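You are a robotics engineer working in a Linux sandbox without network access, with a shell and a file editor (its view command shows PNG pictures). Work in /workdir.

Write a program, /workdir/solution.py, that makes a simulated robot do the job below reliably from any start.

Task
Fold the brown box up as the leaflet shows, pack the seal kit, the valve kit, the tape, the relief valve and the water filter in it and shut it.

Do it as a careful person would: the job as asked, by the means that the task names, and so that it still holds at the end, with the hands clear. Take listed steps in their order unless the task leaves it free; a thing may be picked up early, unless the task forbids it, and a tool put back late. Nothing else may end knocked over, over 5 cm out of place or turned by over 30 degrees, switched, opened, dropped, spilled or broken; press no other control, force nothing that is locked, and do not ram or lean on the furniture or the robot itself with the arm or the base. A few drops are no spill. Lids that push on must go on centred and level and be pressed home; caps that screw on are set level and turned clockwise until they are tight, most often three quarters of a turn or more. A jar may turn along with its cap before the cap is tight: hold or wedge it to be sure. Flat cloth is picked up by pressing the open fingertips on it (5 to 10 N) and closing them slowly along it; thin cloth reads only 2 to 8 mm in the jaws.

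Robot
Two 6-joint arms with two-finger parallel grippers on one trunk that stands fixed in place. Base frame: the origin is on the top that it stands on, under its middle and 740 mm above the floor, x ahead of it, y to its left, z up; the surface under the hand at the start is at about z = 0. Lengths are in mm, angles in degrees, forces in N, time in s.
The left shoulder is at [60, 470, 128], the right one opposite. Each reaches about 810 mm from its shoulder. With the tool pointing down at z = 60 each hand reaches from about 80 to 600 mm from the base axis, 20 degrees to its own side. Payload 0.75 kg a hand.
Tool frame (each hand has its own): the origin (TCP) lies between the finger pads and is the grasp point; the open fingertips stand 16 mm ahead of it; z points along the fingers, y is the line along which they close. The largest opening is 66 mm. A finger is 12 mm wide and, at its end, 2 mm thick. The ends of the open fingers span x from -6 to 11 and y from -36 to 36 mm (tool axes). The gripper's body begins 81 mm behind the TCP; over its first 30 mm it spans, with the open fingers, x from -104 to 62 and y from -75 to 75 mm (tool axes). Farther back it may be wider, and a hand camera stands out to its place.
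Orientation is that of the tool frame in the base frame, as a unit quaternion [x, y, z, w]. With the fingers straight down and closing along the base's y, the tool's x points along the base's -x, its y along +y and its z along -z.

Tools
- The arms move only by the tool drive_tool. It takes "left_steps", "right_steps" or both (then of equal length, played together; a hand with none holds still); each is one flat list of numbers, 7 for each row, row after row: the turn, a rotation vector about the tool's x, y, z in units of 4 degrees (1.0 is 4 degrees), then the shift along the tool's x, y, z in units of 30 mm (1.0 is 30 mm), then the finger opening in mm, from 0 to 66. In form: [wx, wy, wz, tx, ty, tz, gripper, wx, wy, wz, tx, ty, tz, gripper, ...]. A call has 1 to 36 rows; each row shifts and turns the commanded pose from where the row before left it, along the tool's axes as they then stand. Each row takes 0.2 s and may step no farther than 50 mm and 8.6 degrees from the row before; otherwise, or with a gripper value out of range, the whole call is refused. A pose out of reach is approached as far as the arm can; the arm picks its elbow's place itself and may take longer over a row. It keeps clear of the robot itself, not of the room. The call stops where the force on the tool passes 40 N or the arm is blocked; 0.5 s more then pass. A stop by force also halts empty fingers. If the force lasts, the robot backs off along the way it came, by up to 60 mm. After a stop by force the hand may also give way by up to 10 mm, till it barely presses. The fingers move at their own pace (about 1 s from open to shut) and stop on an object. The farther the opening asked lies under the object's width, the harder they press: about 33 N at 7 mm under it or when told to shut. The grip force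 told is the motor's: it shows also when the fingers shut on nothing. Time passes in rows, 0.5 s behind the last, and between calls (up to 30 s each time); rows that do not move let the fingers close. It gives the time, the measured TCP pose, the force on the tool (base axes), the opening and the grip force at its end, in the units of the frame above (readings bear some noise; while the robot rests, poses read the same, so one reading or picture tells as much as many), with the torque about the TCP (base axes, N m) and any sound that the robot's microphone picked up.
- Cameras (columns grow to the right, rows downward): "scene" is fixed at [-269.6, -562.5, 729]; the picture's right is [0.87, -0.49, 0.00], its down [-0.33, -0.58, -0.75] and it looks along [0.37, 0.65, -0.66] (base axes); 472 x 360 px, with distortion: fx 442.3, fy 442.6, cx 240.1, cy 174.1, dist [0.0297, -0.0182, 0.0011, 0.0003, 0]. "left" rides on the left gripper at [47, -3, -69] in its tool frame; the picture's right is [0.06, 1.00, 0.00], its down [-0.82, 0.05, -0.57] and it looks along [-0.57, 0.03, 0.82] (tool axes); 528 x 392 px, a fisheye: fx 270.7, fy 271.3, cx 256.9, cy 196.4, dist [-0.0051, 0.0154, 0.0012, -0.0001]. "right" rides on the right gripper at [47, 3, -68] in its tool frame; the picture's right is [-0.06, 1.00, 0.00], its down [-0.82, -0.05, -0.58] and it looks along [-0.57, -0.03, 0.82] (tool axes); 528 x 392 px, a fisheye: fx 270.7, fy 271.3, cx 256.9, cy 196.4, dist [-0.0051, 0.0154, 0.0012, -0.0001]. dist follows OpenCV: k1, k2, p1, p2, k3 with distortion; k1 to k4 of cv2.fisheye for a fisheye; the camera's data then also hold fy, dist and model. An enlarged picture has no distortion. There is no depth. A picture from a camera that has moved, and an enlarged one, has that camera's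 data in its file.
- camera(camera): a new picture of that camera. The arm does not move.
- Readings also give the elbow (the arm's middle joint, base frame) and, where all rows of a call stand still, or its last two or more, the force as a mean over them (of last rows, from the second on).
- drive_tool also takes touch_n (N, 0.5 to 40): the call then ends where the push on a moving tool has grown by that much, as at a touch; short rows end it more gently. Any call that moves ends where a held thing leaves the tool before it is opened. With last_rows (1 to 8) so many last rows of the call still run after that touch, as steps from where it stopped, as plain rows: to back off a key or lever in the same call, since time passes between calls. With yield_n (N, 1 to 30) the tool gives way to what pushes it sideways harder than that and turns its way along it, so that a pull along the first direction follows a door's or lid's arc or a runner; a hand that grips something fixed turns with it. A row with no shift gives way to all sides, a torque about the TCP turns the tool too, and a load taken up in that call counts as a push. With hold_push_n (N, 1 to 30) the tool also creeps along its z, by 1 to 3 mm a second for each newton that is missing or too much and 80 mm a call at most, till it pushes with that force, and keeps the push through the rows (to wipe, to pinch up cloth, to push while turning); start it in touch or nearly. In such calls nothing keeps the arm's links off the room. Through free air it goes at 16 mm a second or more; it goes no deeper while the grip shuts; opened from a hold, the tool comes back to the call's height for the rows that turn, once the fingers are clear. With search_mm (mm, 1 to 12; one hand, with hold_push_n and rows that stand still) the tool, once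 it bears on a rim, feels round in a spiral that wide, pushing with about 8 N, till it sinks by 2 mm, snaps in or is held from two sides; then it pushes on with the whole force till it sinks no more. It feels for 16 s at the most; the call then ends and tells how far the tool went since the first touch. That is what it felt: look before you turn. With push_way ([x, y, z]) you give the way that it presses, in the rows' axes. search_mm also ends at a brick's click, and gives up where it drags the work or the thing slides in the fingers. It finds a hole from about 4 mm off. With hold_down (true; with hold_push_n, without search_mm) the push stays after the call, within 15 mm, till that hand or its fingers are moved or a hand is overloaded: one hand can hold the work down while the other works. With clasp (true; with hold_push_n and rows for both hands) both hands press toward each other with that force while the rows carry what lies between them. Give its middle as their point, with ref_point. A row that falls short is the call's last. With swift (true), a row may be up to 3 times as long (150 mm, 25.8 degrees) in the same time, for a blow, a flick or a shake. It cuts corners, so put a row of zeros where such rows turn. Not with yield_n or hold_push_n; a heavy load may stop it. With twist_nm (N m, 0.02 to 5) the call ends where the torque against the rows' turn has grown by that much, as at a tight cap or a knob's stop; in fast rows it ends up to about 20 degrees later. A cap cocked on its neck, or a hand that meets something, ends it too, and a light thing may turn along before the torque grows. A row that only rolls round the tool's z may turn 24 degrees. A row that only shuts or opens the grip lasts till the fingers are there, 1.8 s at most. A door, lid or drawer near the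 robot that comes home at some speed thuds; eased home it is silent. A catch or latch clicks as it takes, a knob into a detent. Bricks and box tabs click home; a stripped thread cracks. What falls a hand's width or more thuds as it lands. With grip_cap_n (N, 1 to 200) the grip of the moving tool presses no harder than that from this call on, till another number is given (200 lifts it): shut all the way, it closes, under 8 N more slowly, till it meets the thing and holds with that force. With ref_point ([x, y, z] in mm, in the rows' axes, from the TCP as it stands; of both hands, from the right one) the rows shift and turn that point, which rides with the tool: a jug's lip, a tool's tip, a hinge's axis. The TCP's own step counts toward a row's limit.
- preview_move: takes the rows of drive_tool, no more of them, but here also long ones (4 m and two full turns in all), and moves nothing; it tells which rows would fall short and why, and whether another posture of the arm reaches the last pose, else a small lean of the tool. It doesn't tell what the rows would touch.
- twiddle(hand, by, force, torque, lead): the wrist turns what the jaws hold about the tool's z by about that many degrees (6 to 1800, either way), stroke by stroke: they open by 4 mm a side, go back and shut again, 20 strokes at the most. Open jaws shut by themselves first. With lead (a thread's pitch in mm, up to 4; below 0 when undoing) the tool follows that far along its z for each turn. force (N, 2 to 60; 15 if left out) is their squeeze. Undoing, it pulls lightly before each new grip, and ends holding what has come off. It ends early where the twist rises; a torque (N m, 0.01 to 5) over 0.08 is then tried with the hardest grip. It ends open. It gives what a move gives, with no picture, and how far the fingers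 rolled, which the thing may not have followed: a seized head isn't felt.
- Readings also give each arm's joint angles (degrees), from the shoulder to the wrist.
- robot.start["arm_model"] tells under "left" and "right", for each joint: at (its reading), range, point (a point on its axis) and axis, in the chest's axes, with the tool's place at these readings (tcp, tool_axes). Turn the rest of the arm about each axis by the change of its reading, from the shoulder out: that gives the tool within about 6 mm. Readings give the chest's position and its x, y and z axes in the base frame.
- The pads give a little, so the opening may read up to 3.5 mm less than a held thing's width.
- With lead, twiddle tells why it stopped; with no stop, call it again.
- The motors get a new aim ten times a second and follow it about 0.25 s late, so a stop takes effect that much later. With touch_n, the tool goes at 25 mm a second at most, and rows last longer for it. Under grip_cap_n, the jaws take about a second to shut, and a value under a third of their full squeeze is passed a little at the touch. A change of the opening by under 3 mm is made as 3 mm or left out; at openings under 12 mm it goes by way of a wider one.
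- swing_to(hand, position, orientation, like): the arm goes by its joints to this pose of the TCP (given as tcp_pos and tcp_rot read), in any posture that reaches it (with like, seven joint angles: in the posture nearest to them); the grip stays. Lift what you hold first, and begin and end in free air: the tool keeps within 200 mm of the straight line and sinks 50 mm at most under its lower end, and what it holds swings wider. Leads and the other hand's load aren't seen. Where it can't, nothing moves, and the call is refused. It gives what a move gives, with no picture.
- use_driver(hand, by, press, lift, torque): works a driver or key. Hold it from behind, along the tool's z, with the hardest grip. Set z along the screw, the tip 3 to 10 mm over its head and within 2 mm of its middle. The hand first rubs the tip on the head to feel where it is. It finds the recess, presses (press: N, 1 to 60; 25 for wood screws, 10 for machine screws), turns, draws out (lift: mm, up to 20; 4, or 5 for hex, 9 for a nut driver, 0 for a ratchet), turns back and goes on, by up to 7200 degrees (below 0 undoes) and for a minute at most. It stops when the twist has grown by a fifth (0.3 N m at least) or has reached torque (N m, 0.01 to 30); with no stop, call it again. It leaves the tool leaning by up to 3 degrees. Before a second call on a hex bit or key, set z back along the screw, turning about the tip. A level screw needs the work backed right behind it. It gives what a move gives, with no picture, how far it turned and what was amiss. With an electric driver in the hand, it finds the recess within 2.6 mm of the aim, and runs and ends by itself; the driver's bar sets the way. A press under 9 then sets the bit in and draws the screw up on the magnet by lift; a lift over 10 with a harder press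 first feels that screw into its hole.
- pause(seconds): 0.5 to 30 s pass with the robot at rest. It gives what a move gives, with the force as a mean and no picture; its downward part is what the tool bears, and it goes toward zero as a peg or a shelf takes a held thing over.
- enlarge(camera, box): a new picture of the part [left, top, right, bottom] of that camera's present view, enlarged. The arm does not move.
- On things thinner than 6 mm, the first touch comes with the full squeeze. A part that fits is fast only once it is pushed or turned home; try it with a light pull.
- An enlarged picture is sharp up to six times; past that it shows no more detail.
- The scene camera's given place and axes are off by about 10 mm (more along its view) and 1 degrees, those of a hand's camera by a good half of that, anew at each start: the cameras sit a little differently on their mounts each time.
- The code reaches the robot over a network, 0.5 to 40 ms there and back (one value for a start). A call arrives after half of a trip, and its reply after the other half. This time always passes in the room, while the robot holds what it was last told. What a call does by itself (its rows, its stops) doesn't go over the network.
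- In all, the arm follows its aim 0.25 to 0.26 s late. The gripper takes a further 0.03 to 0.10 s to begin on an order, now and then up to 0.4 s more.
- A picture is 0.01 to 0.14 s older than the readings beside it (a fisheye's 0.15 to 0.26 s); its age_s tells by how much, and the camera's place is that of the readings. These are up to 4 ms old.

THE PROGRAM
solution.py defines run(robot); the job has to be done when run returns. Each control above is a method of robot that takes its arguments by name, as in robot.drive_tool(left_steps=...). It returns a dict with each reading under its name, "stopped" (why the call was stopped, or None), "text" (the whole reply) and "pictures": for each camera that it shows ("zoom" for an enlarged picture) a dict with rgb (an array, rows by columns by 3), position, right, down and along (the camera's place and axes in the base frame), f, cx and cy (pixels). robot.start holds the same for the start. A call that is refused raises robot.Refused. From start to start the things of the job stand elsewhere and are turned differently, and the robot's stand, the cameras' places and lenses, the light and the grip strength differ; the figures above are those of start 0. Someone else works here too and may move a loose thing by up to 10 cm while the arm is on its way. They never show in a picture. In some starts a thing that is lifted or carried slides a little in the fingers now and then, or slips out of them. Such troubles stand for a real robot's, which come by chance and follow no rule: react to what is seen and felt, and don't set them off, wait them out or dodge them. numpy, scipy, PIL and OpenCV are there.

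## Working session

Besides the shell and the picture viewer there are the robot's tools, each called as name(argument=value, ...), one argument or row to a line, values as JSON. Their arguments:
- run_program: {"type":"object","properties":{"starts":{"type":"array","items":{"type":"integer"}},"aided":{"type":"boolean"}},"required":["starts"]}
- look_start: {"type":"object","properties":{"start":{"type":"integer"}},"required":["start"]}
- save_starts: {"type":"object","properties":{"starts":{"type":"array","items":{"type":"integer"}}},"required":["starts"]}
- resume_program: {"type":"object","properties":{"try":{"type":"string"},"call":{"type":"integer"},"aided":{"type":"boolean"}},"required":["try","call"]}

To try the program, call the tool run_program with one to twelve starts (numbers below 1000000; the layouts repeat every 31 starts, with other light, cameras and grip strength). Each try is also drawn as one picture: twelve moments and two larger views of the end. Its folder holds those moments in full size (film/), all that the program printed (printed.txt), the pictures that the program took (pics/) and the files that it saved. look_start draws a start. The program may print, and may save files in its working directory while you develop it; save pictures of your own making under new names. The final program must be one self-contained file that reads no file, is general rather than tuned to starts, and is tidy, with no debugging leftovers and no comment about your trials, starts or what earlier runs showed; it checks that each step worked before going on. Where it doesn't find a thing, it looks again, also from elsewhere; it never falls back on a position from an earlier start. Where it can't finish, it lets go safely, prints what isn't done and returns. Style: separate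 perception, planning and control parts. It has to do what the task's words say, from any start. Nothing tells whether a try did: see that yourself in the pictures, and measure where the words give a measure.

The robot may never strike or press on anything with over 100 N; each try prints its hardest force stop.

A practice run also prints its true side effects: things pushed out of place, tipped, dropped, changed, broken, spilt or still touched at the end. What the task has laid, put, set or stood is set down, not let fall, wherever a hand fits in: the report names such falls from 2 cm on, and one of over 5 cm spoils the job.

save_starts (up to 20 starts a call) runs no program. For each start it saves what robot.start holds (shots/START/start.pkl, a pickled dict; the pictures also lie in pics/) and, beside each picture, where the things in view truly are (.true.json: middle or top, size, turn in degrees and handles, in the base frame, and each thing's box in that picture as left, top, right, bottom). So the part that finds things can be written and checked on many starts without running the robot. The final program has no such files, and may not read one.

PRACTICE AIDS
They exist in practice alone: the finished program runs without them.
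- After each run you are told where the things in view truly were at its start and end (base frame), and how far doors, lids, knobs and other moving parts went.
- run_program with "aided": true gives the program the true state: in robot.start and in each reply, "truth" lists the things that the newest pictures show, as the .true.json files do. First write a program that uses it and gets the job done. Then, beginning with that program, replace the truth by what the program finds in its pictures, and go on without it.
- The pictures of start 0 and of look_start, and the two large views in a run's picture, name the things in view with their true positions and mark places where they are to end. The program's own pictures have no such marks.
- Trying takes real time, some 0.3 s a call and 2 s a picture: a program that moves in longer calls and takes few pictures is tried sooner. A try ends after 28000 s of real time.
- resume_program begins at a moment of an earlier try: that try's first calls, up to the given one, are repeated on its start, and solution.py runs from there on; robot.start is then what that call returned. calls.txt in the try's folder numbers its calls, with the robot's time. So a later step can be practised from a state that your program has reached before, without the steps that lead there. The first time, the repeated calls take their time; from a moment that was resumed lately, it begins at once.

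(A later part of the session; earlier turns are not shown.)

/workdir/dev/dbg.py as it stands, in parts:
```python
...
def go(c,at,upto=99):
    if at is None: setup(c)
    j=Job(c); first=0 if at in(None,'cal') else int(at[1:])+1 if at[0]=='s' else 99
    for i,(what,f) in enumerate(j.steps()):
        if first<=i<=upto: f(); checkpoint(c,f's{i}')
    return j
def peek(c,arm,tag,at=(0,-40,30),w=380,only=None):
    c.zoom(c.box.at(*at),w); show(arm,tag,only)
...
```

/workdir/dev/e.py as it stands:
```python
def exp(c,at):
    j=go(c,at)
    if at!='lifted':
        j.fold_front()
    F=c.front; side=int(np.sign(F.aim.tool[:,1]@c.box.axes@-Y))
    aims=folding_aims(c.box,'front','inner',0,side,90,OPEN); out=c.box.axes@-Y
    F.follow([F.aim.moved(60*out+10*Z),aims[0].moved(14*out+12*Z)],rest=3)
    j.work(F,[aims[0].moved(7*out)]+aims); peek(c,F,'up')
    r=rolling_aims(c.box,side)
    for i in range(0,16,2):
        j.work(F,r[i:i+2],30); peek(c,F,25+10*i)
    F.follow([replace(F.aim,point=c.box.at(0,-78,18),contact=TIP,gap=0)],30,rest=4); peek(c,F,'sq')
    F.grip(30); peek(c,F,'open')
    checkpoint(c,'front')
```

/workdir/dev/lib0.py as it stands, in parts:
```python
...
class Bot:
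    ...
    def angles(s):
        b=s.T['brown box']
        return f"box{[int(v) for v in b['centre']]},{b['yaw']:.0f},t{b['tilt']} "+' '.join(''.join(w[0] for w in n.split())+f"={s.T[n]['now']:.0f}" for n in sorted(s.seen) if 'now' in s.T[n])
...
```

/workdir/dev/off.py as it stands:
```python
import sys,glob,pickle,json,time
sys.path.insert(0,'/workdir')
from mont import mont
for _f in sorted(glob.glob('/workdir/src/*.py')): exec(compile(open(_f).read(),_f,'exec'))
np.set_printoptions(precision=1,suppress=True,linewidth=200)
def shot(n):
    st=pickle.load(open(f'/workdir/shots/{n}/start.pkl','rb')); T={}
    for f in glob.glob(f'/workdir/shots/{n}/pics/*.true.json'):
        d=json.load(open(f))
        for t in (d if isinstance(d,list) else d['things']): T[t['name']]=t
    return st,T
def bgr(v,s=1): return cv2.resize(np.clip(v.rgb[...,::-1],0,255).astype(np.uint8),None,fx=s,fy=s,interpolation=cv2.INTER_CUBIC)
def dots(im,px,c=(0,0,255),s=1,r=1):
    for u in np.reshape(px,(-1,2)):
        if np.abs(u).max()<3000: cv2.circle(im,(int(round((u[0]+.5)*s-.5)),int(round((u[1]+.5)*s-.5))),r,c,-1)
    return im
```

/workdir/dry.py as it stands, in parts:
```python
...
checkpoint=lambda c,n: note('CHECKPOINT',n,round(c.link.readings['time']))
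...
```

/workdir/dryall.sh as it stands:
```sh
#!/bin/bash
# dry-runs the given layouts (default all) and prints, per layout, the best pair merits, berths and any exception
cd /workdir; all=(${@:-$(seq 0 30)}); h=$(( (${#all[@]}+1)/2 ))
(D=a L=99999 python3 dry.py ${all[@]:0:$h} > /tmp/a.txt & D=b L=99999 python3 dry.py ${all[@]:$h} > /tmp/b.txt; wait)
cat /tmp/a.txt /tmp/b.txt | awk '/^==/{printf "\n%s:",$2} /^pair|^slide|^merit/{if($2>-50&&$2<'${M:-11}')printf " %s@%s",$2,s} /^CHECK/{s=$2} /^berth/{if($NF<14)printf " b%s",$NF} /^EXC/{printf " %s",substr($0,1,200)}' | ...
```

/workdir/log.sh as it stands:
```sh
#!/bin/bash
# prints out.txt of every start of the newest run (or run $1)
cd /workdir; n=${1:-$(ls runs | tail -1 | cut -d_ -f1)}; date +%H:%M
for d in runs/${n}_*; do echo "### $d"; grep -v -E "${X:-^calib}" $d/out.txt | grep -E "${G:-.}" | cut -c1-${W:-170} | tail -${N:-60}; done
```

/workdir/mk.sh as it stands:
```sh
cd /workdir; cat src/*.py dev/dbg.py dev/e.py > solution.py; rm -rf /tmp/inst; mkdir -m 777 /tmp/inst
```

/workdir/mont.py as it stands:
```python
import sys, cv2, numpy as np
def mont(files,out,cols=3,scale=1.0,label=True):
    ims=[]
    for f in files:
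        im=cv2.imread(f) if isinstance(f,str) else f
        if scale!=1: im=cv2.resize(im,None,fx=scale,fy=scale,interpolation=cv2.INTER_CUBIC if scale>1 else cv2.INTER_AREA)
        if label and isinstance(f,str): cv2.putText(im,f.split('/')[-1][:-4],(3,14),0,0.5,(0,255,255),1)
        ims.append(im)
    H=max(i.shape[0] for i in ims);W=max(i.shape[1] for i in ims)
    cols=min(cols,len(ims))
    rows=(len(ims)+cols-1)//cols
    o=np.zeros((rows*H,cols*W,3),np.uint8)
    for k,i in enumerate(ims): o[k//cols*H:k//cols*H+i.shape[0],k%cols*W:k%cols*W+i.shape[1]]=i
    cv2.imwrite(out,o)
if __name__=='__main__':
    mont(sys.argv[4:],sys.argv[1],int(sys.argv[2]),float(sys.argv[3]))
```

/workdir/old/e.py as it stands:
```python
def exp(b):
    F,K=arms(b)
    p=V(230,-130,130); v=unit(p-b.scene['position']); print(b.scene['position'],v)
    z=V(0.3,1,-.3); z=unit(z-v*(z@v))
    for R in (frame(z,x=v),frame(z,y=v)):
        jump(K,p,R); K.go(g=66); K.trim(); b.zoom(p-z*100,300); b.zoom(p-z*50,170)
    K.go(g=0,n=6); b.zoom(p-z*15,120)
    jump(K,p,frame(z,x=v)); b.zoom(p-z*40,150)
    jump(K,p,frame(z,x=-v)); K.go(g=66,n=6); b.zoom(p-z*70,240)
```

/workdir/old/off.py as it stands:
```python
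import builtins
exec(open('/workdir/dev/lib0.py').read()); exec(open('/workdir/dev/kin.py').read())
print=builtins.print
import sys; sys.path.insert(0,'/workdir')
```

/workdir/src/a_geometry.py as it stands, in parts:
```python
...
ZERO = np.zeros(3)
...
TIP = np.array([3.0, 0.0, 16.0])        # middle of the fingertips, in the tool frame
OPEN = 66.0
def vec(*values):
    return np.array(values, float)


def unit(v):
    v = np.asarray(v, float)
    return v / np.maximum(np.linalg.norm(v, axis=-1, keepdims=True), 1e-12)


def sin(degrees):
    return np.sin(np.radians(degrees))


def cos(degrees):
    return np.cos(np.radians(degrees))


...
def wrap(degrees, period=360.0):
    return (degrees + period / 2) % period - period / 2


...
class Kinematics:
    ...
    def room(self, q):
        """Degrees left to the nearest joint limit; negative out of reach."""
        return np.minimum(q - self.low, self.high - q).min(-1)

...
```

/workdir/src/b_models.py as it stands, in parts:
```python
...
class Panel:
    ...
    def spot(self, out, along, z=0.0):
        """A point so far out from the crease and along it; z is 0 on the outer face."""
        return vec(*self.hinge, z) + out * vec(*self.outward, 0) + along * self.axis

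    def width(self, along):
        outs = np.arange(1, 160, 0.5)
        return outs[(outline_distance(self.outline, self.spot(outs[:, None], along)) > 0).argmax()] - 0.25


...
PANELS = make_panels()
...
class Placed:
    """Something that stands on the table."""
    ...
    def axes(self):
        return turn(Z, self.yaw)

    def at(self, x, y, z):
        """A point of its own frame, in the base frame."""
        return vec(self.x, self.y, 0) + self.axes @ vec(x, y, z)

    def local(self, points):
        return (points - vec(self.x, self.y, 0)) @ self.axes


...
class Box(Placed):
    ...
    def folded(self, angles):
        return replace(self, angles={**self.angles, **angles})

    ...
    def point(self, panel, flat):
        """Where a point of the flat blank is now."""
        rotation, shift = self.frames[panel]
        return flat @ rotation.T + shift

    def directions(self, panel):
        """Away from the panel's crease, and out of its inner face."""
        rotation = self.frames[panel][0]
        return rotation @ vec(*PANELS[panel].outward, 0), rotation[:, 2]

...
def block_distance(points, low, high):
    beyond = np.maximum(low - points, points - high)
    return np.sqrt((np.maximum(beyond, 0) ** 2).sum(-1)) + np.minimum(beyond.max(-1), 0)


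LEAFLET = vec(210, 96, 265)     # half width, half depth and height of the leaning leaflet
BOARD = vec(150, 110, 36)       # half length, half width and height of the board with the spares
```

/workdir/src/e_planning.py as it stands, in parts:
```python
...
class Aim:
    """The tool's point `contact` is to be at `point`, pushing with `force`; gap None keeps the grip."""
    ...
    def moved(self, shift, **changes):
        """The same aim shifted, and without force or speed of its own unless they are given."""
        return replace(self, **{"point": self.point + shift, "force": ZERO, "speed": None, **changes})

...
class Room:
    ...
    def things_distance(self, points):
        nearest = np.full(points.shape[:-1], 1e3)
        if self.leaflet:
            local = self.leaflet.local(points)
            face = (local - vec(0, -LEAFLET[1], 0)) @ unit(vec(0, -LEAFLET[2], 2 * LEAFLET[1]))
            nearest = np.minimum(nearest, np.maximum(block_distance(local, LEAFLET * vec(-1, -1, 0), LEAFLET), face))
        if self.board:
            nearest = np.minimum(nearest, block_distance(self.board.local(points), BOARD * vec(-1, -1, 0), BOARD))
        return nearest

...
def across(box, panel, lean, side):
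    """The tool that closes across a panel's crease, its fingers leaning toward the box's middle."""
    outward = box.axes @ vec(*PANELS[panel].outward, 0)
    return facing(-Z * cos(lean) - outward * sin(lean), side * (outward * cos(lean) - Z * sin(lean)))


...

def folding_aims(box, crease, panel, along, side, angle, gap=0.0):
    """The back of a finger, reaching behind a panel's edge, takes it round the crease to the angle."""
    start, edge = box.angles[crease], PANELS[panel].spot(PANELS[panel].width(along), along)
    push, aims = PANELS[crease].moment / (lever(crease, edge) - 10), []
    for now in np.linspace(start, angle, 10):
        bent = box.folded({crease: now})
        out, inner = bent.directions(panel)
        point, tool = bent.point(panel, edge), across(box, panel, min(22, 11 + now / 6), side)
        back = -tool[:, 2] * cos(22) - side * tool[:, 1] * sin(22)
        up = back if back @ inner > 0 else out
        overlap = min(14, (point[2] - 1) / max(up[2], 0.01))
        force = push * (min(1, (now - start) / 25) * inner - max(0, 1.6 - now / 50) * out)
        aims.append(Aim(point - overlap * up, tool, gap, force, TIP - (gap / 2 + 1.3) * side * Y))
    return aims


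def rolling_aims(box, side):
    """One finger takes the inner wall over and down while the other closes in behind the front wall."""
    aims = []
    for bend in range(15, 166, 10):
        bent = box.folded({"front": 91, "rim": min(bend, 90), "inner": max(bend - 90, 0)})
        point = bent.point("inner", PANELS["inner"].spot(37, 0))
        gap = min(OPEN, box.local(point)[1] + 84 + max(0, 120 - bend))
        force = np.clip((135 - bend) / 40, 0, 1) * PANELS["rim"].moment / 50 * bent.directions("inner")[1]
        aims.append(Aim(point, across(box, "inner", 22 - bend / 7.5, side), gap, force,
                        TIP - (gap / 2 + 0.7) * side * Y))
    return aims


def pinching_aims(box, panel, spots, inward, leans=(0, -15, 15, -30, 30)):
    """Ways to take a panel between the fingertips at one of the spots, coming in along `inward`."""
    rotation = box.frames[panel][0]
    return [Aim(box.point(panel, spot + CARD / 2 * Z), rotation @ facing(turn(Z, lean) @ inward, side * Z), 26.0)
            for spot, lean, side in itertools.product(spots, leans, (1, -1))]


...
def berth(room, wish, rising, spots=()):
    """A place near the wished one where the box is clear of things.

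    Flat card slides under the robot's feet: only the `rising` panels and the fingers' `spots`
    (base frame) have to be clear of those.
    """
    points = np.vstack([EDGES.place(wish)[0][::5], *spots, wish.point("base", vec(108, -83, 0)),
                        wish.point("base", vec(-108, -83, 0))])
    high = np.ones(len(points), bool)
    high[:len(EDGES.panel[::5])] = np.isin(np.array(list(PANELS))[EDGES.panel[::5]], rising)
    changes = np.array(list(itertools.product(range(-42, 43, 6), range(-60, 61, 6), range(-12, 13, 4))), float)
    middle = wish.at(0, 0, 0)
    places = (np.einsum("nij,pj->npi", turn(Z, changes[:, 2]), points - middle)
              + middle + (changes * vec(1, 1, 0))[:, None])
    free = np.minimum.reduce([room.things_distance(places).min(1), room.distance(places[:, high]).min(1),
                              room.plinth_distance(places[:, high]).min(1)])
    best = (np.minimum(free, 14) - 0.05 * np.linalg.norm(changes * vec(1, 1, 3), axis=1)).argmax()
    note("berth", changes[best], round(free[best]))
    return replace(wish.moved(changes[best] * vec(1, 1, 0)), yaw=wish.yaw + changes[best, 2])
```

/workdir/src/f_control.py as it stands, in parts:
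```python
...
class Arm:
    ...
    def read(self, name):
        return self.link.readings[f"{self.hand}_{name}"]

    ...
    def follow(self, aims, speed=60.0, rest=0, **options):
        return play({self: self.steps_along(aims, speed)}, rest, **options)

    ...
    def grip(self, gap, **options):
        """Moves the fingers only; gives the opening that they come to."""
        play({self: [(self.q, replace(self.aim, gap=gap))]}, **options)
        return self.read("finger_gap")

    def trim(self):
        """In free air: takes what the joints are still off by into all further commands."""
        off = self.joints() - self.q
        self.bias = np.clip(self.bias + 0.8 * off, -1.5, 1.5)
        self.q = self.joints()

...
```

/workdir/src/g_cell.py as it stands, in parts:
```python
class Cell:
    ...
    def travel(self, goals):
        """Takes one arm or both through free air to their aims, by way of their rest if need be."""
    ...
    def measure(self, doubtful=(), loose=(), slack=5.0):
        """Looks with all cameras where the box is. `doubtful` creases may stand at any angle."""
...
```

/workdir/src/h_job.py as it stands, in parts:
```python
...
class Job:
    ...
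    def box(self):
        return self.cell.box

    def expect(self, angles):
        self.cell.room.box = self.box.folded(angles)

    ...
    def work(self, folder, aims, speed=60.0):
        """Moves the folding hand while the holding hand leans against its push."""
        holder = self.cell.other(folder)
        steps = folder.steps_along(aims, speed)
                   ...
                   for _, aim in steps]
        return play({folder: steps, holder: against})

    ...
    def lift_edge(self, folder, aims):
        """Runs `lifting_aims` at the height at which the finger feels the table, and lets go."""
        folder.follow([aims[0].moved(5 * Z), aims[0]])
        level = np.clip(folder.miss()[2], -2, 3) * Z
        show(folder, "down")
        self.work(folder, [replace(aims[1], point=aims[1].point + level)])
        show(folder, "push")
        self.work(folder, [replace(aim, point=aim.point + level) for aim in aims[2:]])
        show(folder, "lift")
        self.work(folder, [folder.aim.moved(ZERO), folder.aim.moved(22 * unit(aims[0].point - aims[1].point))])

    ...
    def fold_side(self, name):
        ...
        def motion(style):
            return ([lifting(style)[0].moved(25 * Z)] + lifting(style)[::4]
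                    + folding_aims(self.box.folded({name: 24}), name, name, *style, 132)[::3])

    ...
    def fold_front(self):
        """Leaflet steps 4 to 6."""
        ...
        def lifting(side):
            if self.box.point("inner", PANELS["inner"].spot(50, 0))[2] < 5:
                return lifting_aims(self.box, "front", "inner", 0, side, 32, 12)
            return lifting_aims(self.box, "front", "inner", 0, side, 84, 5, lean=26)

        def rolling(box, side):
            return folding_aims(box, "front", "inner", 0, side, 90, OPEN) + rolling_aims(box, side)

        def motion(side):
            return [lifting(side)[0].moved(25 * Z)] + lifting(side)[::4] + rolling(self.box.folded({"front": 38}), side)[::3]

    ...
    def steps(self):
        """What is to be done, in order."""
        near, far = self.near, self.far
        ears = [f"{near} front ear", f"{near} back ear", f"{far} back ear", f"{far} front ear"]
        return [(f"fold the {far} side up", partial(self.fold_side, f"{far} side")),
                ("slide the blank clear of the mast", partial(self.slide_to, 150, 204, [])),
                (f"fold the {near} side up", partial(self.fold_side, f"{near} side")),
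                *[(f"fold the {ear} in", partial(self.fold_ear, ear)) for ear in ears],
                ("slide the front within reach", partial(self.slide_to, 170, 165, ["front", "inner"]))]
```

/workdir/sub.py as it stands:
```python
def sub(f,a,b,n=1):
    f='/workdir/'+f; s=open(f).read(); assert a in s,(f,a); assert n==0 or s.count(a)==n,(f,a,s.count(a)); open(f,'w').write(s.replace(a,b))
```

```bash
cd /workdir && cat > /tmp/t2.py <<'EOF'
exec(open('/workdir/dev/off.py').read())
for n in (4,17):
    st,T=shot(n); print({k:(T[k]['centre'],T[k]['size'],T[k]['yaw']) for k in ('spares board','box leaflet')})
IT=['seal kit','valve kit','tape','relief valve','water filter']
for n in range(31):
    st,T=shot(n)
    if 'spares board' not in T: print(n,'no board'); continue
    b=Placed(*T['spares board']['centre'][:2],T['spares board']['yaw']); L=T.get('box leaflet')
    print(n,b.x,b.y,b.yaw,*[f"{k[0]}({b.local(vec(*T[k]['centre']))[0]:.0f},{b.local(vec(*T[k]['centre']))[1]:.0f},{wrap(T[k]['yaw']-b.yaw):.0f})" for k in IT if k in T], L and (*L['centre'][:2],L['yaw']))
EOF
python3 /tmp/t2.py | sed 's/\.0//g'
```

```text
{'spares board': ([116, -193, 6], [220, 300, 12], -85), 'box leaflet': ([450, 85, 133], [420, 193, 265], -98)}
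{'spares board': ([143, -249, 6], [220, 300, 12], -91), 'box leaflet': ([385, 135, 133], [420, 193, 265], -95)}
0 109 -185 -94 s(-50,-85,88) v(50,-85,93) t(-50,15,0) r(50,21,0) w(-0,105,90) (395, 89, -90)
1 113 -229 -81 s(-50,-85,88) v(50,-86,93) t(-49,15,0) r(51,19,0) w(0,104,90) (430, 74, -84)
2 126 239 89 s(-52,-85,88) v(48,-85,93) t(-50,15,0) r(50,20,0) w(0,105,90) None
3 102 -216 -102 s(-50,-85,88) v(50,-85,93) t(-50,15,0) r(50,21,0) w(-1,105,90) (390, 80, -92)
4 116 -193 -85 s(-50,-85,88) v(51,-85,93) t(-50,14,0) r(50,21,0) w(-1,105,90) (450, 85, -98)
5 94 -237 -84 s(-49,-85,88) v(50,-85,93) t(-50,15,0) r(50,20,0) w(-0,105,90) (433, 94, -82)
6 128 -239 -91 s(-51,-84,88) v(49,-85,93) t(-50,16,0) r(50,20,0) w(0,105,90) (458, 77, -86)
7 96 -257 -100 s(-49,-86,88) v(50,-85,93) t(-50,14,0) r(50,20,0) w(-0,105,90) (435, 44, -89)
8 116 -189 -83 s(-51,-84,88) v(50,-86,93) t(-50,15,0) r(50,20,0) w(1,105,90) (422, 87, -90)
9 111 -196 -85 s(-50,-85,88) v(50,-86,93) t(-50,14,0) r(50,20,0) w(0,104,90) (419, 118, -97)
10 90 -232 -98 s(-51,-85,88) v(49,-85,93) t(-51,15,0) r(50,20,0) w(-1,105,90) (425, 112, -108)
11 163 262 89 s(-50,-85,88) v(49,-85,93) t(-50,15,0) r(50,20,0) w(0,105,90) None
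12 no board
13 107 -185 -92 s(-50,-86,88) v(50,-84,93) t(-51,14,0) r(49,20,0) w(-1,105,90) (431, 46, -94)
14 118 -205 -92 s(-49,-86,88) v(51,-84,93) t(-51,14,0) r(49,21,0) w(-1,105,90) (390, 50, -89)
15 112 -206 -78 s(-51,-84,88) v(49,-85,93) t(-50,16,0) r(50,20,0) w(1,105,90) (432, 68, -94)
16 151 259 90 s(-50,-85,88) v(50,-85,93) t(-50,15,0) r(50,20,0) w(-0,105,90) None
17 143 -249 -91 s(-50,-85,88) v(50,-84,93) t(-50,15,0) r(50,21,0) w(-1,105,90) (385, 135, -95)
18 92 -248 -96 s(-49,-85,88) v(50,-84,93) t(-50,15,0) r(50,20,0) w(-0,106,90) (395, 109, -97)
19 111 -192 -92 s(-50,-85,88) v(50,-85,93) t(-51,15,0) r(49,20,0) w(-1,105,90) (399, 113, -86)
20 117 -217 -93 s(-51,-85,88) v(50,-86,93) t(-50,15,0) r(50,20,0) w(-1,105,90) (409, 104, -94)
21 no board
22 101 -224 -79 s(-51,-84,88) v(49,-85,93) t(-50,16,0) r(50,20,0) w(0,106,90) (391, 100, -89)
23 95 -208 -93 s(-50,-86,88) v(50,-84,93) t(-50,14,0) r(50,21,0) w(-1,105,90) (404, 60, -101)
24 97 -229 -97 s(-51,-85,88) v(49,-85,93) t(-50,16,0) r(50,20,0) w(0,105,90) (411, 123, -98)
25 87 -221 -91 s(-50,-85,88) v(50,-84,93) t(-50,15,0) r(50,21,0) w(0,105,90) (377, 38, -95)
26 111 -206 -86 s(-50,-85,88) v(50,-85,93) t(-50,16,0) r(51,21,0) w(0,105,90) (450, 70, -81)
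27 no board
28 96 -241 -80 s(-49,-85,88) v(50,-85,93) t(-50,15,0) r(50,20,0) w(0,105,90) (430, 118, -75)
29 121 -216 -97 s(-50,-85,88) v(50,-85,93) t(-50,15,0) r(50,20,0) w(0,105,90) (439, 106, -98)
30 117 -197 -82 s(-50,-85,88) v(50,-85,93) t(-49,15,0) r(50,20,0) w(1,105,90) (408, 80, -94)
```

```bash
cd /workdir && cat > /tmp/p.py <<'EOF'
exec(open('/workdir/sub.py').read())
sub('src/b_models.py','BOARD = vec(150, 110, 36)       # half length, half width and height of the board with the spares','''BOARD = vec(110, 150, 12)       # the same of the board
LOAD = vec(88, 128, 36)         # and of the spares on it''')
sub('src/e_planning.py','''        if self.board:
            nearest = np.minimum(nearest, block_distance(self.board.local(points), BOARD * vec(-1, -1, 0), BOARD))
''','''        for size in (BOARD, LOAD) if self.board else ():
            nearest = np.minimum(nearest, block_distance(self.board.local(points), size * vec(-1, -1, 0), size))
''')
sub('src/e_planning.py','22 - bend / 7.5','22 - bend / 10')
sub('src/e_planning.py','[room.things_distance(places).min(1),','[room.things_distance(places).min(1) + 7,')
sub('src/h_job.py','150, 204, []','168, 210, []')
EOF
python3 /tmp/p.py; ./mk.sh; ./dryall.sh 2 25 17 4
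```

```text
2: -5.7@s7
25: 8.2@s5 -6.6@s7
17: 10.0@s2 7.4@s6 -6.5@s7
4: -5.7@s7
```

resume_program(
  try="033_start2",
  call=152,
  aided=true,
)

```text
start 2: the program ran to its end; ended at 350 s after 67 calls; force stops 0; side effects: kit box is still touched; kit box inner is still touched; picture: runs/034_start2/film.png
truly, at the start (base frame, mm): brown box middle [186.0, -96.0, 2.0], turned -165.0 degrees; seal kit middle [210.0, 186.0, 22.0], turned 177.0 degrees; brown box inside top [186.0, -98.0, 3.0], turned -165.0 degrees; valve kit middle [212.0, 286.0, 22.0], turned -178.0 degrees; tape middle [110.0, 189.0, 21.0], turned 89.0 degrees; relief valve middle [107.0, 289.0, 23.0], turned 89.0 degrees; water filter middle [21.0, 241.0, 23.0], turned 179.0 degrees; brown box lid flap middle [265.0, -395.0, 2.0], turned to 0.0 degrees (shut 90.0, open 0.0); brown box left lid wing middle [359.0, -272.0, 2.0], turned to 0.0 degrees (shut 90.0, open 0.0); brown box lid middle [240.0, -300.0, 2.0], turned to -0.0 degrees (shut 90.0, open 0.0); brown box right lid wing middle [123.0, -335.0, 2.0], turned to 0.0 degrees (shut 90.0, open 0.0); brown box left back ear middle [342.0, -166.0, 2.0], turned to 0.0 degrees (shut 90.0, open 0.0); brown box back wall middle [214.0, -201.0, 2.0], turned to -0.0 degrees (shut 90.0, open 0.0); spares board middle [126.0, 239.0, 6.0], turned 89.0 degrees; brown box right back ear middle [85.0, -234.0, 2.0], turned to 0.0 degrees (shut 90.0, open 0.0)
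truly, at the end (base frame, mm): brown box middle [172.0, -166.0, 2.0], turned 180.0 degrees; seal kit middle [210.0, 186.0, 22.0], turned 177.0 degrees; brown box inside top [172.0, -168.0, 3.0], turned 180.0 degrees; valve kit middle [212.0, 286.0, 22.0], turned -178.0 degrees; tape middle [110.0, 189.0, 21.0], turned 89.0 degrees; relief valve middle [107.0, 289.0, 23.0], turned 89.0 degrees; water filter middle [21.0, 241.0, 23.0], turned 179.0 degrees; brown box front wall middle [172.0, -82.0, 28.0], turned to 84.7 degrees (shut 90.0, open 0.0); brown box wall top middle [172.0, -80.0, 58.0], turned to 3.5 degrees (shut 90.0, open 0.0); brown box inner wall middle [172.0, -80.0, 87.0], turned to 3.0 degrees (shut 90.0, open 0.0); brown box back wall middle [171.0, -275.0, 2.0], turned to 0.1 degrees (shut 90.0, open 0.0); brown box left front ear middle [259.0, -87.0, 36.0], turned to 87.7 degrees (shut 90.0, open 0.0); brown box left back ear middle [258.0, -248.0, 36.0], turned to 84.5 degrees (shut 90.0, open 0.0); brown box right front ear middle [86.0, -87.0, 35.0], turned to 87.9 degrees (shut 90.0, open 0.0); brown box right back ear middle [86.0, -249.0, 35.0], turned to 81.4 degrees (shut 90.0, open 0.0); brown box left side middle [286.0, -167.0, 27.0], turned to 71.9 degrees (shut 90.0, open 0.0)
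truly, parts that move: brown box lid flap turns from 90 (shut) to 0 (open) degrees: 0 at the start, 0 to 0 on the way, 0 at the end; brown box left lid wing turns from 90 (shut) to 0 (open) degrees: 0 at the start, 0 to 0 on the way, 0 at the end; brown box lid turns from 90 (shut) to 0 (open) degrees: -0 at the start, -0.2 to 0.1 on the way, -0 at the end; brown box right lid wing turns from 90 (shut) to 0 (open) degrees: 0 at the start, 0 to 0.1 on the way, 0.1 at the end; brown box left back ear turns from 90 (shut) to 0 (open) degrees: 0 at the start, -0.4 to 145.7 on the way, 84.5 at the end; brown box back wall turns from 90 (shut) to 0 (open) degrees: -0 at the start, -1.1 to 0.2 on the way, 0.1 at the end; brown box right back ear turns from 90 (shut) to 0 (open) degrees: 0 at the start, -0.5 to 139.5 on the way, 81.4 at the end; brown box inner wall turns from 90 (shut) to 0 (open) degrees: -0 at the start, -1.7 to 13.4 on the way, 3 at the end
```

```bash
cd /workdir && X='^pair|^over' W=190 ./log.sh
```

```text
11:39
### runs/034_start2
RESUMED s6 /tmp/ck/272.1_138_-246_45_248_-126_94.pkl [ 272.1  138.4 -245.5   44.9  247.8 -125.3   94. ]
berth [0. 0. 0.] 20
slide 16.9
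grip   #156 r (-115.6 -32.1 30.9) e(-0.3 -2.1 -0.4) F(-1 0 7) g2 [154 -205 178] rs~79 rbe=82 rfe=82 ls=73 lbe=85 lfe=83
slid   #157 r (-123.8 -76.8 34.6) e(-0.6 -3.9 0.1) F(3 4 1) g2 [173 -164 180 t1] rs~79 rbe=81 rfe=82 ls=89 lbe=85 lfe=83
meas #163 t288 [0.4 0.2 0.4] ls 73/74
CHECKPOINT s7 call 164 t 289.2 [171 -163 -180] rs~79 rbe=81 rfe=82 ls=74 lbe=85 lfe=83
meas #170 t297 [0.3 0.9 0.4]
down   #171 l (-0.2 -199.7 0.8) e(-0.2 -1.4 0.8) F(-1 -2 16) g66 [171 -163 -180] rs~79 rbe=81 rfe=82 ls=74 lbe=85 lfe=83
push   #172 l (-0.8 -191.6 0.8) e(-0.8 0.7 -0.0) F(2 -19 11) g66 [171 -163 -180] rs~79 rbe=81 rfe=82 ls=74 lbe=85 lfe=83
lift   #173 l (-1.5 -170.6 58.7) e(-1.5 5.6 -1.0) F(1 -14 1) g66 [172 -164 -180] front=20 rim=14 inner=13 rs~79 rbe=81 rfe=82 ls=74 lbe=85 lfe=83
meas #178 t308 [-0.5  1.   0.2] front 2/3 rim 1/-1
down   #179 l (-0.7 -200.8 5.6) e(-0.7 -1.1 0.6) F(2 -1 16) g66 [172 -164 -180] front=3 rim=-1 rs~78 rbe=81 rfe=82 ls=74 lbe=85 lfe=83
push   #180 l (-1.1 -192.3 5.7) e(-1.1 -0.1 0.1) F(1 -22 11) g66 [172 -164 -180] front=3 rim=-1 inner=-1 rs~78 rbe=81 rfe=82 ls=74 lbe=85 lfe=83
lift   #181 l (-1.3 -169.8 59.8) e(-1.3 6.2 -0.2) F(2 -15 2) g66 [172 -165 180] front=22 rim=14 inner=13 rs~78 rbe=81 rfe=82 ls=74 lbe=85 lfe=83
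meas #186 t318 [-0.3  1.4  0. ] front 4/5 rim 2/0
down   #187 l (0.9 -206.1 11.4) e(0.9 -2.9 1.4) F(2 -3 16) g66 [172 -165 180] front=5 rs=78 rbe=81 rfe~82 ls=74 lbe=85 lfe=83
push   #188 l (-0.1 -195.4 11.5) e(-0.1 -3.5 0.1) F(2 -15 13) g66 [172 -165 180] front=5 rs~78 rbe=81 rfe=82 ls=74 lbe=85 lfe=83
lift   #189 l (-0.1 -90.2 113.4) e(-0.1 2.3 0.2) F(2 -11 -2) g66 [172 -165 180] front=83 rim=7 inner=6 rs=77 rbe=81 rfe~82 ls=73 lbe=85 lfe=87
meas #194 t329 [-0.8  0.7  0.1] front 71/71 rim 6/5
CHECKPOINT lifted call 195 t 330.5 [172 -165 180] front=71 rim=5 inner=4 rs=77 rbe=81 rfe~82 ls=73 lbe=85 lfe=83
up     #198 l (-1.8 -77.8 100.1) e(-1.8 1.0 1.9) F(2 -9 0) g66 [172 -165 180] front=52 rim=2 inner=1 rs~77 rbe=81 rfe=82 ls=73 lbe=85 lfe=83
25     #200 l (1.7 -59.2 96.3) e(1.7 3.5 1.6) F(2 -10 -0) g66 [172 -165 180] front=61 rim=2 inner=2 rs~77 rbe=81 rfe=82 ls=73 lbe=85 lfe=83
45     #202 l (0.9 -47.8 85.0) e(0.9 2.2 -1.1) F(2 -11 -1) g66 [172 -165 180] front=66 rim=2 inner=2 rs~77 rbe=81 rfe=82 ls=73 lbe=85 lfe=83
65     #204 l (-0.1 -40.3 68.9) e(-0.1 0.8 -5.0) F(2 -12 -0) g66 [172 -165 180] front=67 rim=2 inner=2 rs~77 rbe=81 rfe=83 ls=73 lbe=85 lfe=83
85     #206 l (-1.4 -38.2 53.7) e(-1.4 -1.3 -5.5) F(2 -11 -2) g66 [172 -165 180] front=65 rim=3 inner=2 rs~77 rbe=81 rfe=82 ls=73 lbe=85 lfe=83
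105    #208 l (-2.8 -39.2 41.7) e(-2.8 -1.5 -4.0) F(3 -11 0) g61 [172 -165 180] front=66 rim=3 inner=3 rs~77 rbe=81 rfe=82 ls=73 lbe=84 lfe=83
125    #210 l (-3.8 -44.3 34.1) e(-3.8 -1.5 0.1) F(2 -14 1) g41 [172 -165 180] front=82 rim=1 inner=1 rs~77 rbe=81 rfe=87 ls=73 lbe=84 lfe=87
145    #212 l (-3.9 -49.2 30.7) e(-3.9 2.5 6.0) F(2 -15 3) g33 [172 -166 180] front=91 rim=2 inner=1 rs~77 rbe=81 rfe=91 ls=73 lbe=84 lfe=91
165    #214 l (-4.0 -59.3 28.2) e(-4.0 4.0 9.3) F(1 -11 8) g22 [172 -166 180] front=92 rim=-2 inner=-2 rs~77 rbe=81 rfe=98 ls=72 lbe=84 lfe=97
sq     #216 l (-4.2 -80.9 25.5) e(-4.2 -2.9 7.5) F(-0 -5 7) g2 [172 -166 180] front=87 rim=-1 inner=-2 rs~77 rbe=81 rfe=89 ls=72 lbe=84 lfe=89
open   #218 l (-4.5 -74.6 26.8) e(-4.5 3.4 8.8) F(-1 4 4) g30 [172 -166 180] front=85 rim=4 inner=3 rs~77 rbe=81 rfe=88 ls=72 lbe=84 lfe=88
CHECKPOINT front call 219 t 350.5 [172 -166 180] front=85 rim=4 inner=3 rs~77 rbe=81 rfe=88 ls=72 lbe=84 lfe=88
real 201 cpu 4 [172 -166 180] front=85 rim=4 inner=3 rs~77 rbe=81 rfe=88 ls=72 lbe=84 lfe=88
```

```bash
cd /workdir && cat > /tmp/p.py <<'EOF'
exec(open('/workdir/sub.py').read())
sub('src/h_job.py','''        self.work(folder, [folder.aim.moved(ZERO), folder.aim.moved(22 * unit(aims[0].point - aims[1].point))])''','''        self.work(folder, [aim.moved(12 * unit(aims[0].point - aims[1].point)) for aim in aims[:3:-1]], 90)''')
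sub('src/h_job.py','0, side, 32, 12)','0, side, 42, 11)')
sub('dev/e.py','''    aims=folding''','''    if at=='lifted':
        j.work(F,[F.aim.moved(c.box.axes@vec(0,-50,-10)),F.aim.moved(c.box.axes@vec(0,-100,-50))]); j.expect({'front':40,'rim':0}); c.measure(['front'],['rim'])
    aims=folding''')
sub('dev/e.py','F.aim.moved(60*out+10*Z),','F.aim.moved(15*Z),F.aim.moved(60*out+15*Z),')
EOF
python3 /tmp/p.py; ./mk.sh; tail -2 runs/034_start2/calls.txt
```

```text
218 349.4 s enlarge
219 350.5 s pause
```

```bash
cd /workdir && python3 - <<'EOF'
exec(open('/workdir/sub.py').read())
sub('dev/e.py','F.follow([F.aim.moved(15*Z),F.aim.moved(60*out+15*Z),aims[0].moved(14*out+12*Z)],rest=3)','c.travel({F:aims[0].moved(14*out+5*Z)}); F.trim()')
EOF
./mk.sh
```

```text
(no output)
```

resume_program(
  try="034_start2",
  call=195,
  aided=true,
)

```text
start 2: the program ran to its end; ended at 353 s after 29 calls; force stops 0; side effects: kit box is still touched; kit box inner is still touched; picture: runs/035_start2/film.png
truly, at the start (base frame, mm): brown box middle [186.0, -96.0, 2.0], turned -165.0 degrees; seal kit middle [210.0, 186.0, 22.0], turned 177.0 degrees; brown box inside top [186.0, -98.0, 3.0], turned -165.0 degrees; valve kit middle [212.0, 286.0, 22.0], turned -178.0 degrees; tape middle [110.0, 189.0, 21.0], turned 89.0 degrees; relief valve middle [107.0, 289.0, 23.0], turned 89.0 degrees; water filter middle [21.0, 241.0, 23.0], turned 179.0 degrees; brown box lid flap middle [265.0, -395.0, 2.0], turned to 0.0 degrees (shut 90.0, open 0.0); brown box left lid wing middle [359.0, -272.0, 2.0], turned to 0.0 degrees (shut 90.0, open 0.0); brown box lid middle [240.0, -300.0, 2.0], turned to -0.0 degrees (shut 90.0, open 0.0);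 brown box right lid wing middle [123.0, -335.0, 2.0], turned to 0.0 degrees (shut 90.0, open 0.0); brown box left back ear middle [342.0, -166.0, 2.0], turned to 0.0 degrees (shut 90.0, open 0.0); brown box back wall middle [214.0, -201.0, 2.0], turned to -0.0 degrees (shut 90.0, open 0.0); spares board middle [126.0, 239.0, 6.0], turned 89.0 degrees; brown box right back ear middle [85.0, -234.0, 2.0], turned to 0.0 degrees (shut 90.0, open 0.0)
truly, at the end (base frame, mm): brown box middle [172.0, -166.0, 1.0], turned 180.0 degrees; seal kit middle [210.0, 186.0, 22.0], turned 177.0 degrees; brown box inside top [172.0, -167.0, 3.0], turned 180.0 degrees; valve kit middle [212.0, 286.0, 22.0], turned -178.0 degrees; tape middle [110.0, 189.0, 21.0], turned 89.0 degrees; relief valve middle [107.0, 289.0, 23.0], turned 89.0 degrees; water filter middle [21.0, 241.0, 23.0], turned 179.0 degrees; brown box wall top middle [172.0, -106.0, 52.0], turned to 53.9 degrees (shut 90.0, open 0.0); brown box inner wall middle [172.0, -135.0, 52.0], turned to 17.6 degrees (shut 90.0, open 0.0); brown box front wall middle [172.0, -93.0, 27.0], turned to 110.2 degrees (shut 90.0, open 0.0); brown box back wall middle [172.0, -274.0, 2.0], turned to 0.2 degrees (shut 90.0, open 0.0); brown box left back ear middle [265.0, -247.0, 39.0], turned to 84.5 degrees (shut 90.0, open 0.0); brown box right back ear middle [79.0, -248.0, 38.0], turned to 81.4 degrees (shut 90.0, open 0.0); brown box left front ear middle [280.0, -114.0, 31.0], turned to 154.2 degrees (shut 90.0, open 0.0); brown box right front ear middle [65.0, -114.0, 31.0], turned to 154.2 degrees (shut 90.0, open 0.0); brown box left side middle [291.0, -166.0, 25.0], turned to 62.2 degrees (shut 90.0, open 0.0)
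truly, parts that move: brown box lid flap turns from 90 (shut) to 0 (open) degrees: 0 at the start, 0 to 0 on the way, 0 at the end; brown box left lid wing turns from 90 (shut) to 0 (open) degrees: 0 at the start, 0 to 0 on the way, 0 at the end; brown box lid turns from 90 (shut) to 0 (open) degrees: -0 at the start, -0 to -0 on the way, -0 at the end; brown box right lid wing turns from 90 (shut) to 0 (open) degrees: 0 at the start, 0 to 0 on the way, 0 at the end; brown box left back ear turns from 90 (shut) to 0 (open) degrees: 0 at the start, 0 to 84.6 on the way, 84.5 at the end; brown box back wall turns from 90 (shut) to 0 (open) degrees: -0 at the start, -0 to 0.2 on the way, 0.2 at the end; brown box right back ear turns from 90 (shut) to 0 (open) degrees: 0 at the start, 0 to 81.5 on the way, 81.4 at the end; brown box left front ear turns from 90 (shut) to 0 (open) degrees: 82.7 at the start, 82.6 to 155.3 on the way, 154.2 at the end
```

```bash
cd /workdir && X='^pair|^over' W=190 ./log.sh | sed 's/ [lr]be.[0-9]*//g'; python3 mont.py view/a.png 4 0.8 $(ls $(ls -d runs/* | tail -1)/pics/*zoom.png | tail -12)
```

```text
11:43
### runs/035_start2
RESUMED lifted /tmp/ck/330.5_178_-76_130_175_-210_21.pkl [ 330.5  178.5  -75.3  129.7  174.6 -209.7   21. ]
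meas #200 t334 [-0.3  0.9 -0. ] front 38/39 rim 3/1
up     #203 l (-0.3 -77.1 102.0) e(-0.3 3.4 3.8) F(3 -11 -2) g66 [172 -165 180] front=90 rim=5 inner=4 rs=76 rfe=90 ls=73 lfe=91
25     #205 l (0.6 -56.3 100.0) e(0.6 6.3 5.3) F(2 -11 0) g66 [172 -165 180] front=95 rim=12 inner=11 rs=75 rfe=113 ls=73 lfe=108
45     #207 l (0.5 -43.0 92.7) e(0.5 7.1 6.6) F(1 -11 3) g66 [172 -165 180] front=98 rim=23 inner=13 rs=74 rfe=127 ls=71 lfe=118
65     #209 l (0.5 -33.6 81.7) e(0.5 7.5 7.9) F(2 -8 5) g66 [172 -165 180] front=98 rim=39 inner=13 rs=74 rfe=126 ls=70 lfe=117
85     #211 l (0.3 -28.4 71.8) e(0.3 8.5 12.6) F(2 -9 8) g66 [172 -165 180] front=98 rim=51 inner=14 rs=74 rfe=126 ls=73 lfe=126
105    #213 l (0.4 -27.0 68.8) e(0.4 10.7 23.1) F(2 -10 13) g61 [172 -165 180] front=98 rim=53 inner=16 rs=75 rfe=128 ls=75 lfe=128
125    #215 l (-0.0 -32.8 64.0) e(-0.0 10.1 30.0) F(3 -20 17) g44 [172 -165 180] front=98 rim=55 inner=18 rs=76 rfe=136 ls=76 lfe=133
145    #217 l (-0.4 -37.8 61.8) e(-0.4 13.9 37.2) F(4 -20 19) g40 [172 -165 180] front=98 rim=49 inner=26 rs=76 rfe=136 ls=76 lfe=133
165    #219 l (-0.6 -44.4 60.0) e(-0.6 18.8 41.1) F(2 -14 20) g38 [172 -165 180] front=98 rim=45 inner=33 rs=76 rfe=136 ls=76 lfe=134
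sq     #221 l (-1.4 -60.8 57.8) e(-1.4 17.2 39.8) F(1 -1 16) g0 [172 -166 180] front=103 rim=52 inner=14 rs=70 rfe=146 ls=70 lfe=146
open   #223 l (-2.1 -64.8 51.9) e(-2.1 13.2 33.9) F(2 -5 13) g30 [172 -166 180] front=109 rim=56 inner=18 rs=65 rfe=155 ls=65 lfe=155
CHECKPOINT front call 224 t 353.2 [172 -166 180] front=110 rim=54 inner=18 rs=62 rfe=154 ls=62 lfe=154
real 68 cpu 1 [172 -166 180] front=110 rim=54 inner=18 rs=62 rfe=154 ls=62 lfe=154
```

View /workdir/view/a.png

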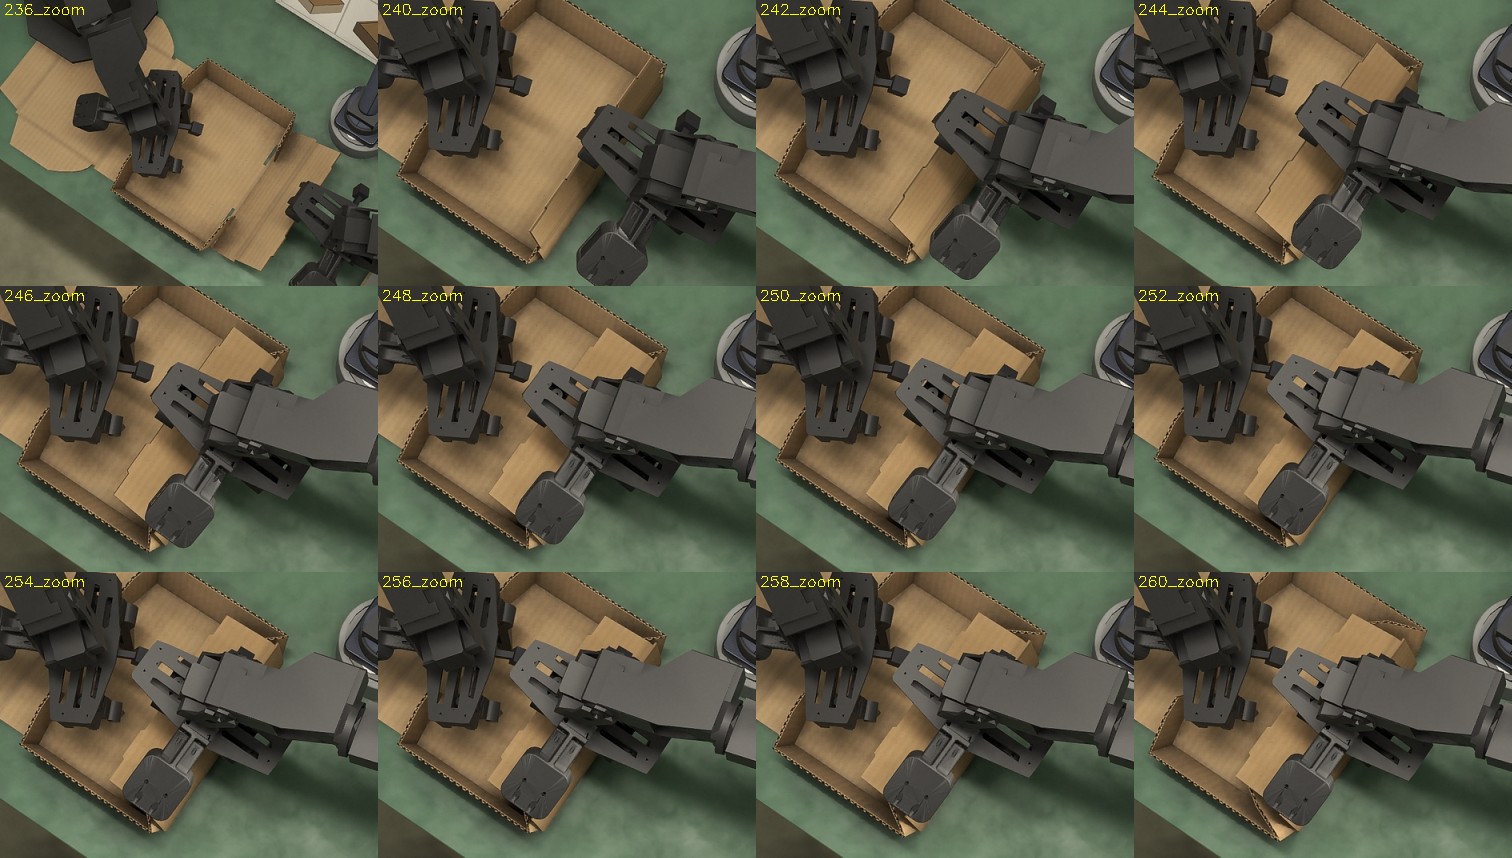

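```bash
cd /workdir
cat > /tmp/p.py <<'EOF'
s=open('src/e_planning.py').read()
a=s.index('def folding_aims('); b=s.index('def pinching_aims(')
s=s[:a]+'''def pushing_aim(box, panel, along, side, lean, gap, force):
    """The back of a finger behind a panel's free edge."""
    out, inner = box.directions(panel)
    edge, tool = box.point(panel, PANELS[panel].spot(PANELS[panel].width(along), along)), across(box, panel, lean, side)
    back = -tool[:, 2] * cos(22) - side * tool[:, 1] * sin(22)
    up = back if back @ inner > 0 else out
    overlap = min(14, (edge[2] - 1) / max(up[2], 0.01))
    return Aim(edge - overlap * up, tool, gap, force, TIP - (gap / 2 + 1.3) * side * Y)


def folding_aims(box, panel, along, side, angle):
    """Shut fingers take a panel from where it stands round to the angle."""
    start, push, aims = box.angles[panel], PANELS[panel].moment / (PANELS[panel].width(along) - 10), []
    for now in np.linspace(start, angle, 10):
        bent = box.folded({panel: now})
        out, inner = bent.directions(panel)
        force = push * (min(1, (now - start) / 25) * inner - max(0, 1.6 - now / 50) * out)
        aims.append(pushing_aim(bent, panel, along, side, min(22, 11 + now / 6), 0.0, force))
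    return aims


def rolling_aims(box, side):
    """One finger takes the inner wall over and down while the other closes in behind the front wall.

    It pushes along the front wall, which therefore is not driven in past upright.
    """
    aims = []
    for bend in range(5, 166, 10):
        front = np.interp(bend, (5, 25, 65, 105, 125), (box.angles["front"], 50, 56, 86, 90))
        rim = min(90, max(bend / 2, bend - 13))
        bent = box.folded({"front": front, "rim": rim, "inner": bend - rim})
        gap = min(OPEN, box.local(bent.point("inner", PANELS["inner"].spot(37, 0)))[1] + 84) if bend > 110 else OPEN
        force = -np.interp(bend, (5, 25, 65, 115, 145), (0, 8, 5, 7, 0)) * bent.directions("front")[0]
        aims.append(pushing_aim(bent, "inner", 0, side, 6, gap, force))
    return aims


'''+s[b:]
open('src/e_planning.py','w').write(s)
s=open('src/h_job.py').read()
s=s.replace(', name, name, *style, 132)',', name, *style, 132)').replace('''        def rolling(box, side):
            return folding_aims(box, "front", "inner", 0, side, 90, OPEN) + rolling_aims(box, side)

''','').replace('+ rolling(self.box','+ rolling_aims(self.box')
open('src/h_job.py','w').write(s)
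EOF
python3 /tmp/p.py; cat > dev/e.py <<'EOF'
def exp(c,at):
    j=go(c,at)
    if at!='lifted': j.fold_front()
    F=c.front; side=int(np.sign(F.aim.tool[:,1]@c.box.axes@-Y))
    if c.box.angles['front']>60:
        j.work(F,[F.aim.moved(c.box.axes@vec(0,-50,-10)),F.aim.moved(c.box.axes@vec(0,-100,-50))]); j.expect({'front':40,'rim':0}); c.measure(['front'],['rim'])
    r=rolling_aims(c.box,side); out=c.box.axes@-Y
    c.travel({F:r[0].moved(14*out+5*Z)}); F.trim(); F.follow([r[0].moved(7*out)])
    for i in range(0,18,2):
        j.work(F,r[i:i+2],30); peek(c,F,15+10*i)
    F.follow([replace(F.aim,point=c.box.at(0,-78,18),contact=TIP,gap=0)],30,rest=4); peek(c,F,'sq')
    F.grip(30); peek(c,F,'open')
    checkpoint(c,'front')
EOF
./mk.sh; ./dryall.sh 2
```

```text
2: -5.2@s7
```

resume_program(
  try="034_start2",
  call=195,
  aided=true,
)

```text
start 2: the program ran to its end; ended at 352 s after 24 calls; force stops 0; side effects: kit box is still touched; kit box front is still touched; kit box inner is still touched; picture: runs/036_start2/film.png
truly, at the start (base frame, mm): brown box middle [186.0, -96.0, 2.0], turned -165.0 degrees; seal kit middle [210.0, 186.0, 22.0], turned 177.0 degrees; brown box inside top [186.0, -98.0, 3.0], turned -165.0 degrees; valve kit middle [212.0, 286.0, 22.0], turned -178.0 degrees; tape middle [110.0, 189.0, 21.0], turned 89.0 degrees; relief valve middle [107.0, 289.0, 23.0], turned 89.0 degrees; water filter middle [21.0, 241.0, 23.0], turned 179.0 degrees; brown box lid flap middle [265.0, -395.0, 2.0], turned to 0.0 degrees (shut 90.0, open 0.0); brown box left lid wing middle [359.0, -272.0, 2.0], turned to 0.0 degrees (shut 90.0, open 0.0); brown box lid middle [240.0, -300.0, 2.0], turned to -0.0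 degrees (shut 90.0, open 0.0); brown box right lid wing middle [123.0, -335.0, 2.0], turned to 0.0 degrees (shut 90.0, open 0.0); brown box left back ear middle [342.0, -166.0, 2.0], turned to 0.0 degrees (shut 90.0, open 0.0); brown box back wall middle [214.0, -201.0, 2.0], turned to -0.0 degrees (shut 90.0, open 0.0); spares board middle [126.0, 239.0, 6.0], turned 89.0 degrees; brown box right back ear middle [85.0, -234.0, 2.0], turned to 0.0 degrees (shut 90.0, open 0.0)
truly, at the end (base frame, mm): brown box middle [172.0, -165.0, 2.0], turned 180.0 degrees; seal kit middle [210.0, 186.0, 22.0], turned 177.0 degrees; brown box inside top [172.0, -167.0, 3.0], turned 180.0 degrees; valve kit middle [212.0, 286.0, 22.0], turned -178.0 degrees; tape middle [110.0, 189.0, 21.0], turned 89.0 degrees; relief valve middle [107.0, 289.0, 23.0], turned 89.0 degrees; water filter middle [21.0, 241.0, 23.0], turned 179.0 degrees; brown box wall top middle [172.0, -100.0, 50.0], turned to 122.5 degrees (shut 90.0, open 0.0); brown box front wall middle [172.0, -91.0, 27.0], turned to 105.3 degrees (shut 90.0, open 0.0); brown box inner wall middle [172.0, -117.0, 26.0], turned to 6.3 degrees (shut 90.0, open 0.0); brown box back wall middle [171.0, -273.0, 2.0], turned to 0.1 degrees (shut 90.0, open 0.0); brown box left back ear middle [264.0, -246.0, 38.0], turned to 84.5 degrees (shut 90.0, open 0.0); brown box right back ear middle [79.0, -248.0, 38.0], turned to 81.4 degrees (shut 90.0, open 0.0); brown box left front ear middle [287.0, -116.0, 27.0], turned to 171.5 degrees (shut 90.0, open 0.0); brown box right front ear middle [57.0, -116.0, 27.0], turned to 171.5 degrees (shut 90.0, open 0.0); brown box left side middle [290.0, -165.0, 25.0], turned to 62.7 degrees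 (shut 90.0, open 0.0)
truly, parts that move: brown box lid flap turns from 90 (shut) to 0 (open) degrees: 0 at the start, 0 to 0 on the way, 0 at the end; brown box left lid wing turns from 90 (shut) to 0 (open) degrees: 0 at the start, 0 to 0 on the way, 0 at the end; brown box lid turns from 90 (shut) to 0 (open) degrees: -0 at the start, -0 to -0 on the way, -0 at the end; brown box right lid wing turns from 90 (shut) to 0 (open) degrees: 0 at the start, 0 to 0 on the way, 0 at the end; brown box left back ear turns from 90 (shut) to 0 (open) degrees: 0 at the start, 0 to 84.6 on the way, 84.5 at the end; brown box back wall turns from 90 (shut) to 0 (open) degrees: -0 at the start, -0 to 0.1 on the way, 0.1 at the end; brown box right back ear turns from 90 (shut) to 0 (open) degrees: 0 at the start, 0 to 81.4 on the way, 81.4 at the end; brown box inner wall turns from 90 (shut) to 0 (open) degrees: 4.2 at the start, 1.1 to 12 on the way, 6.3 at the end
```

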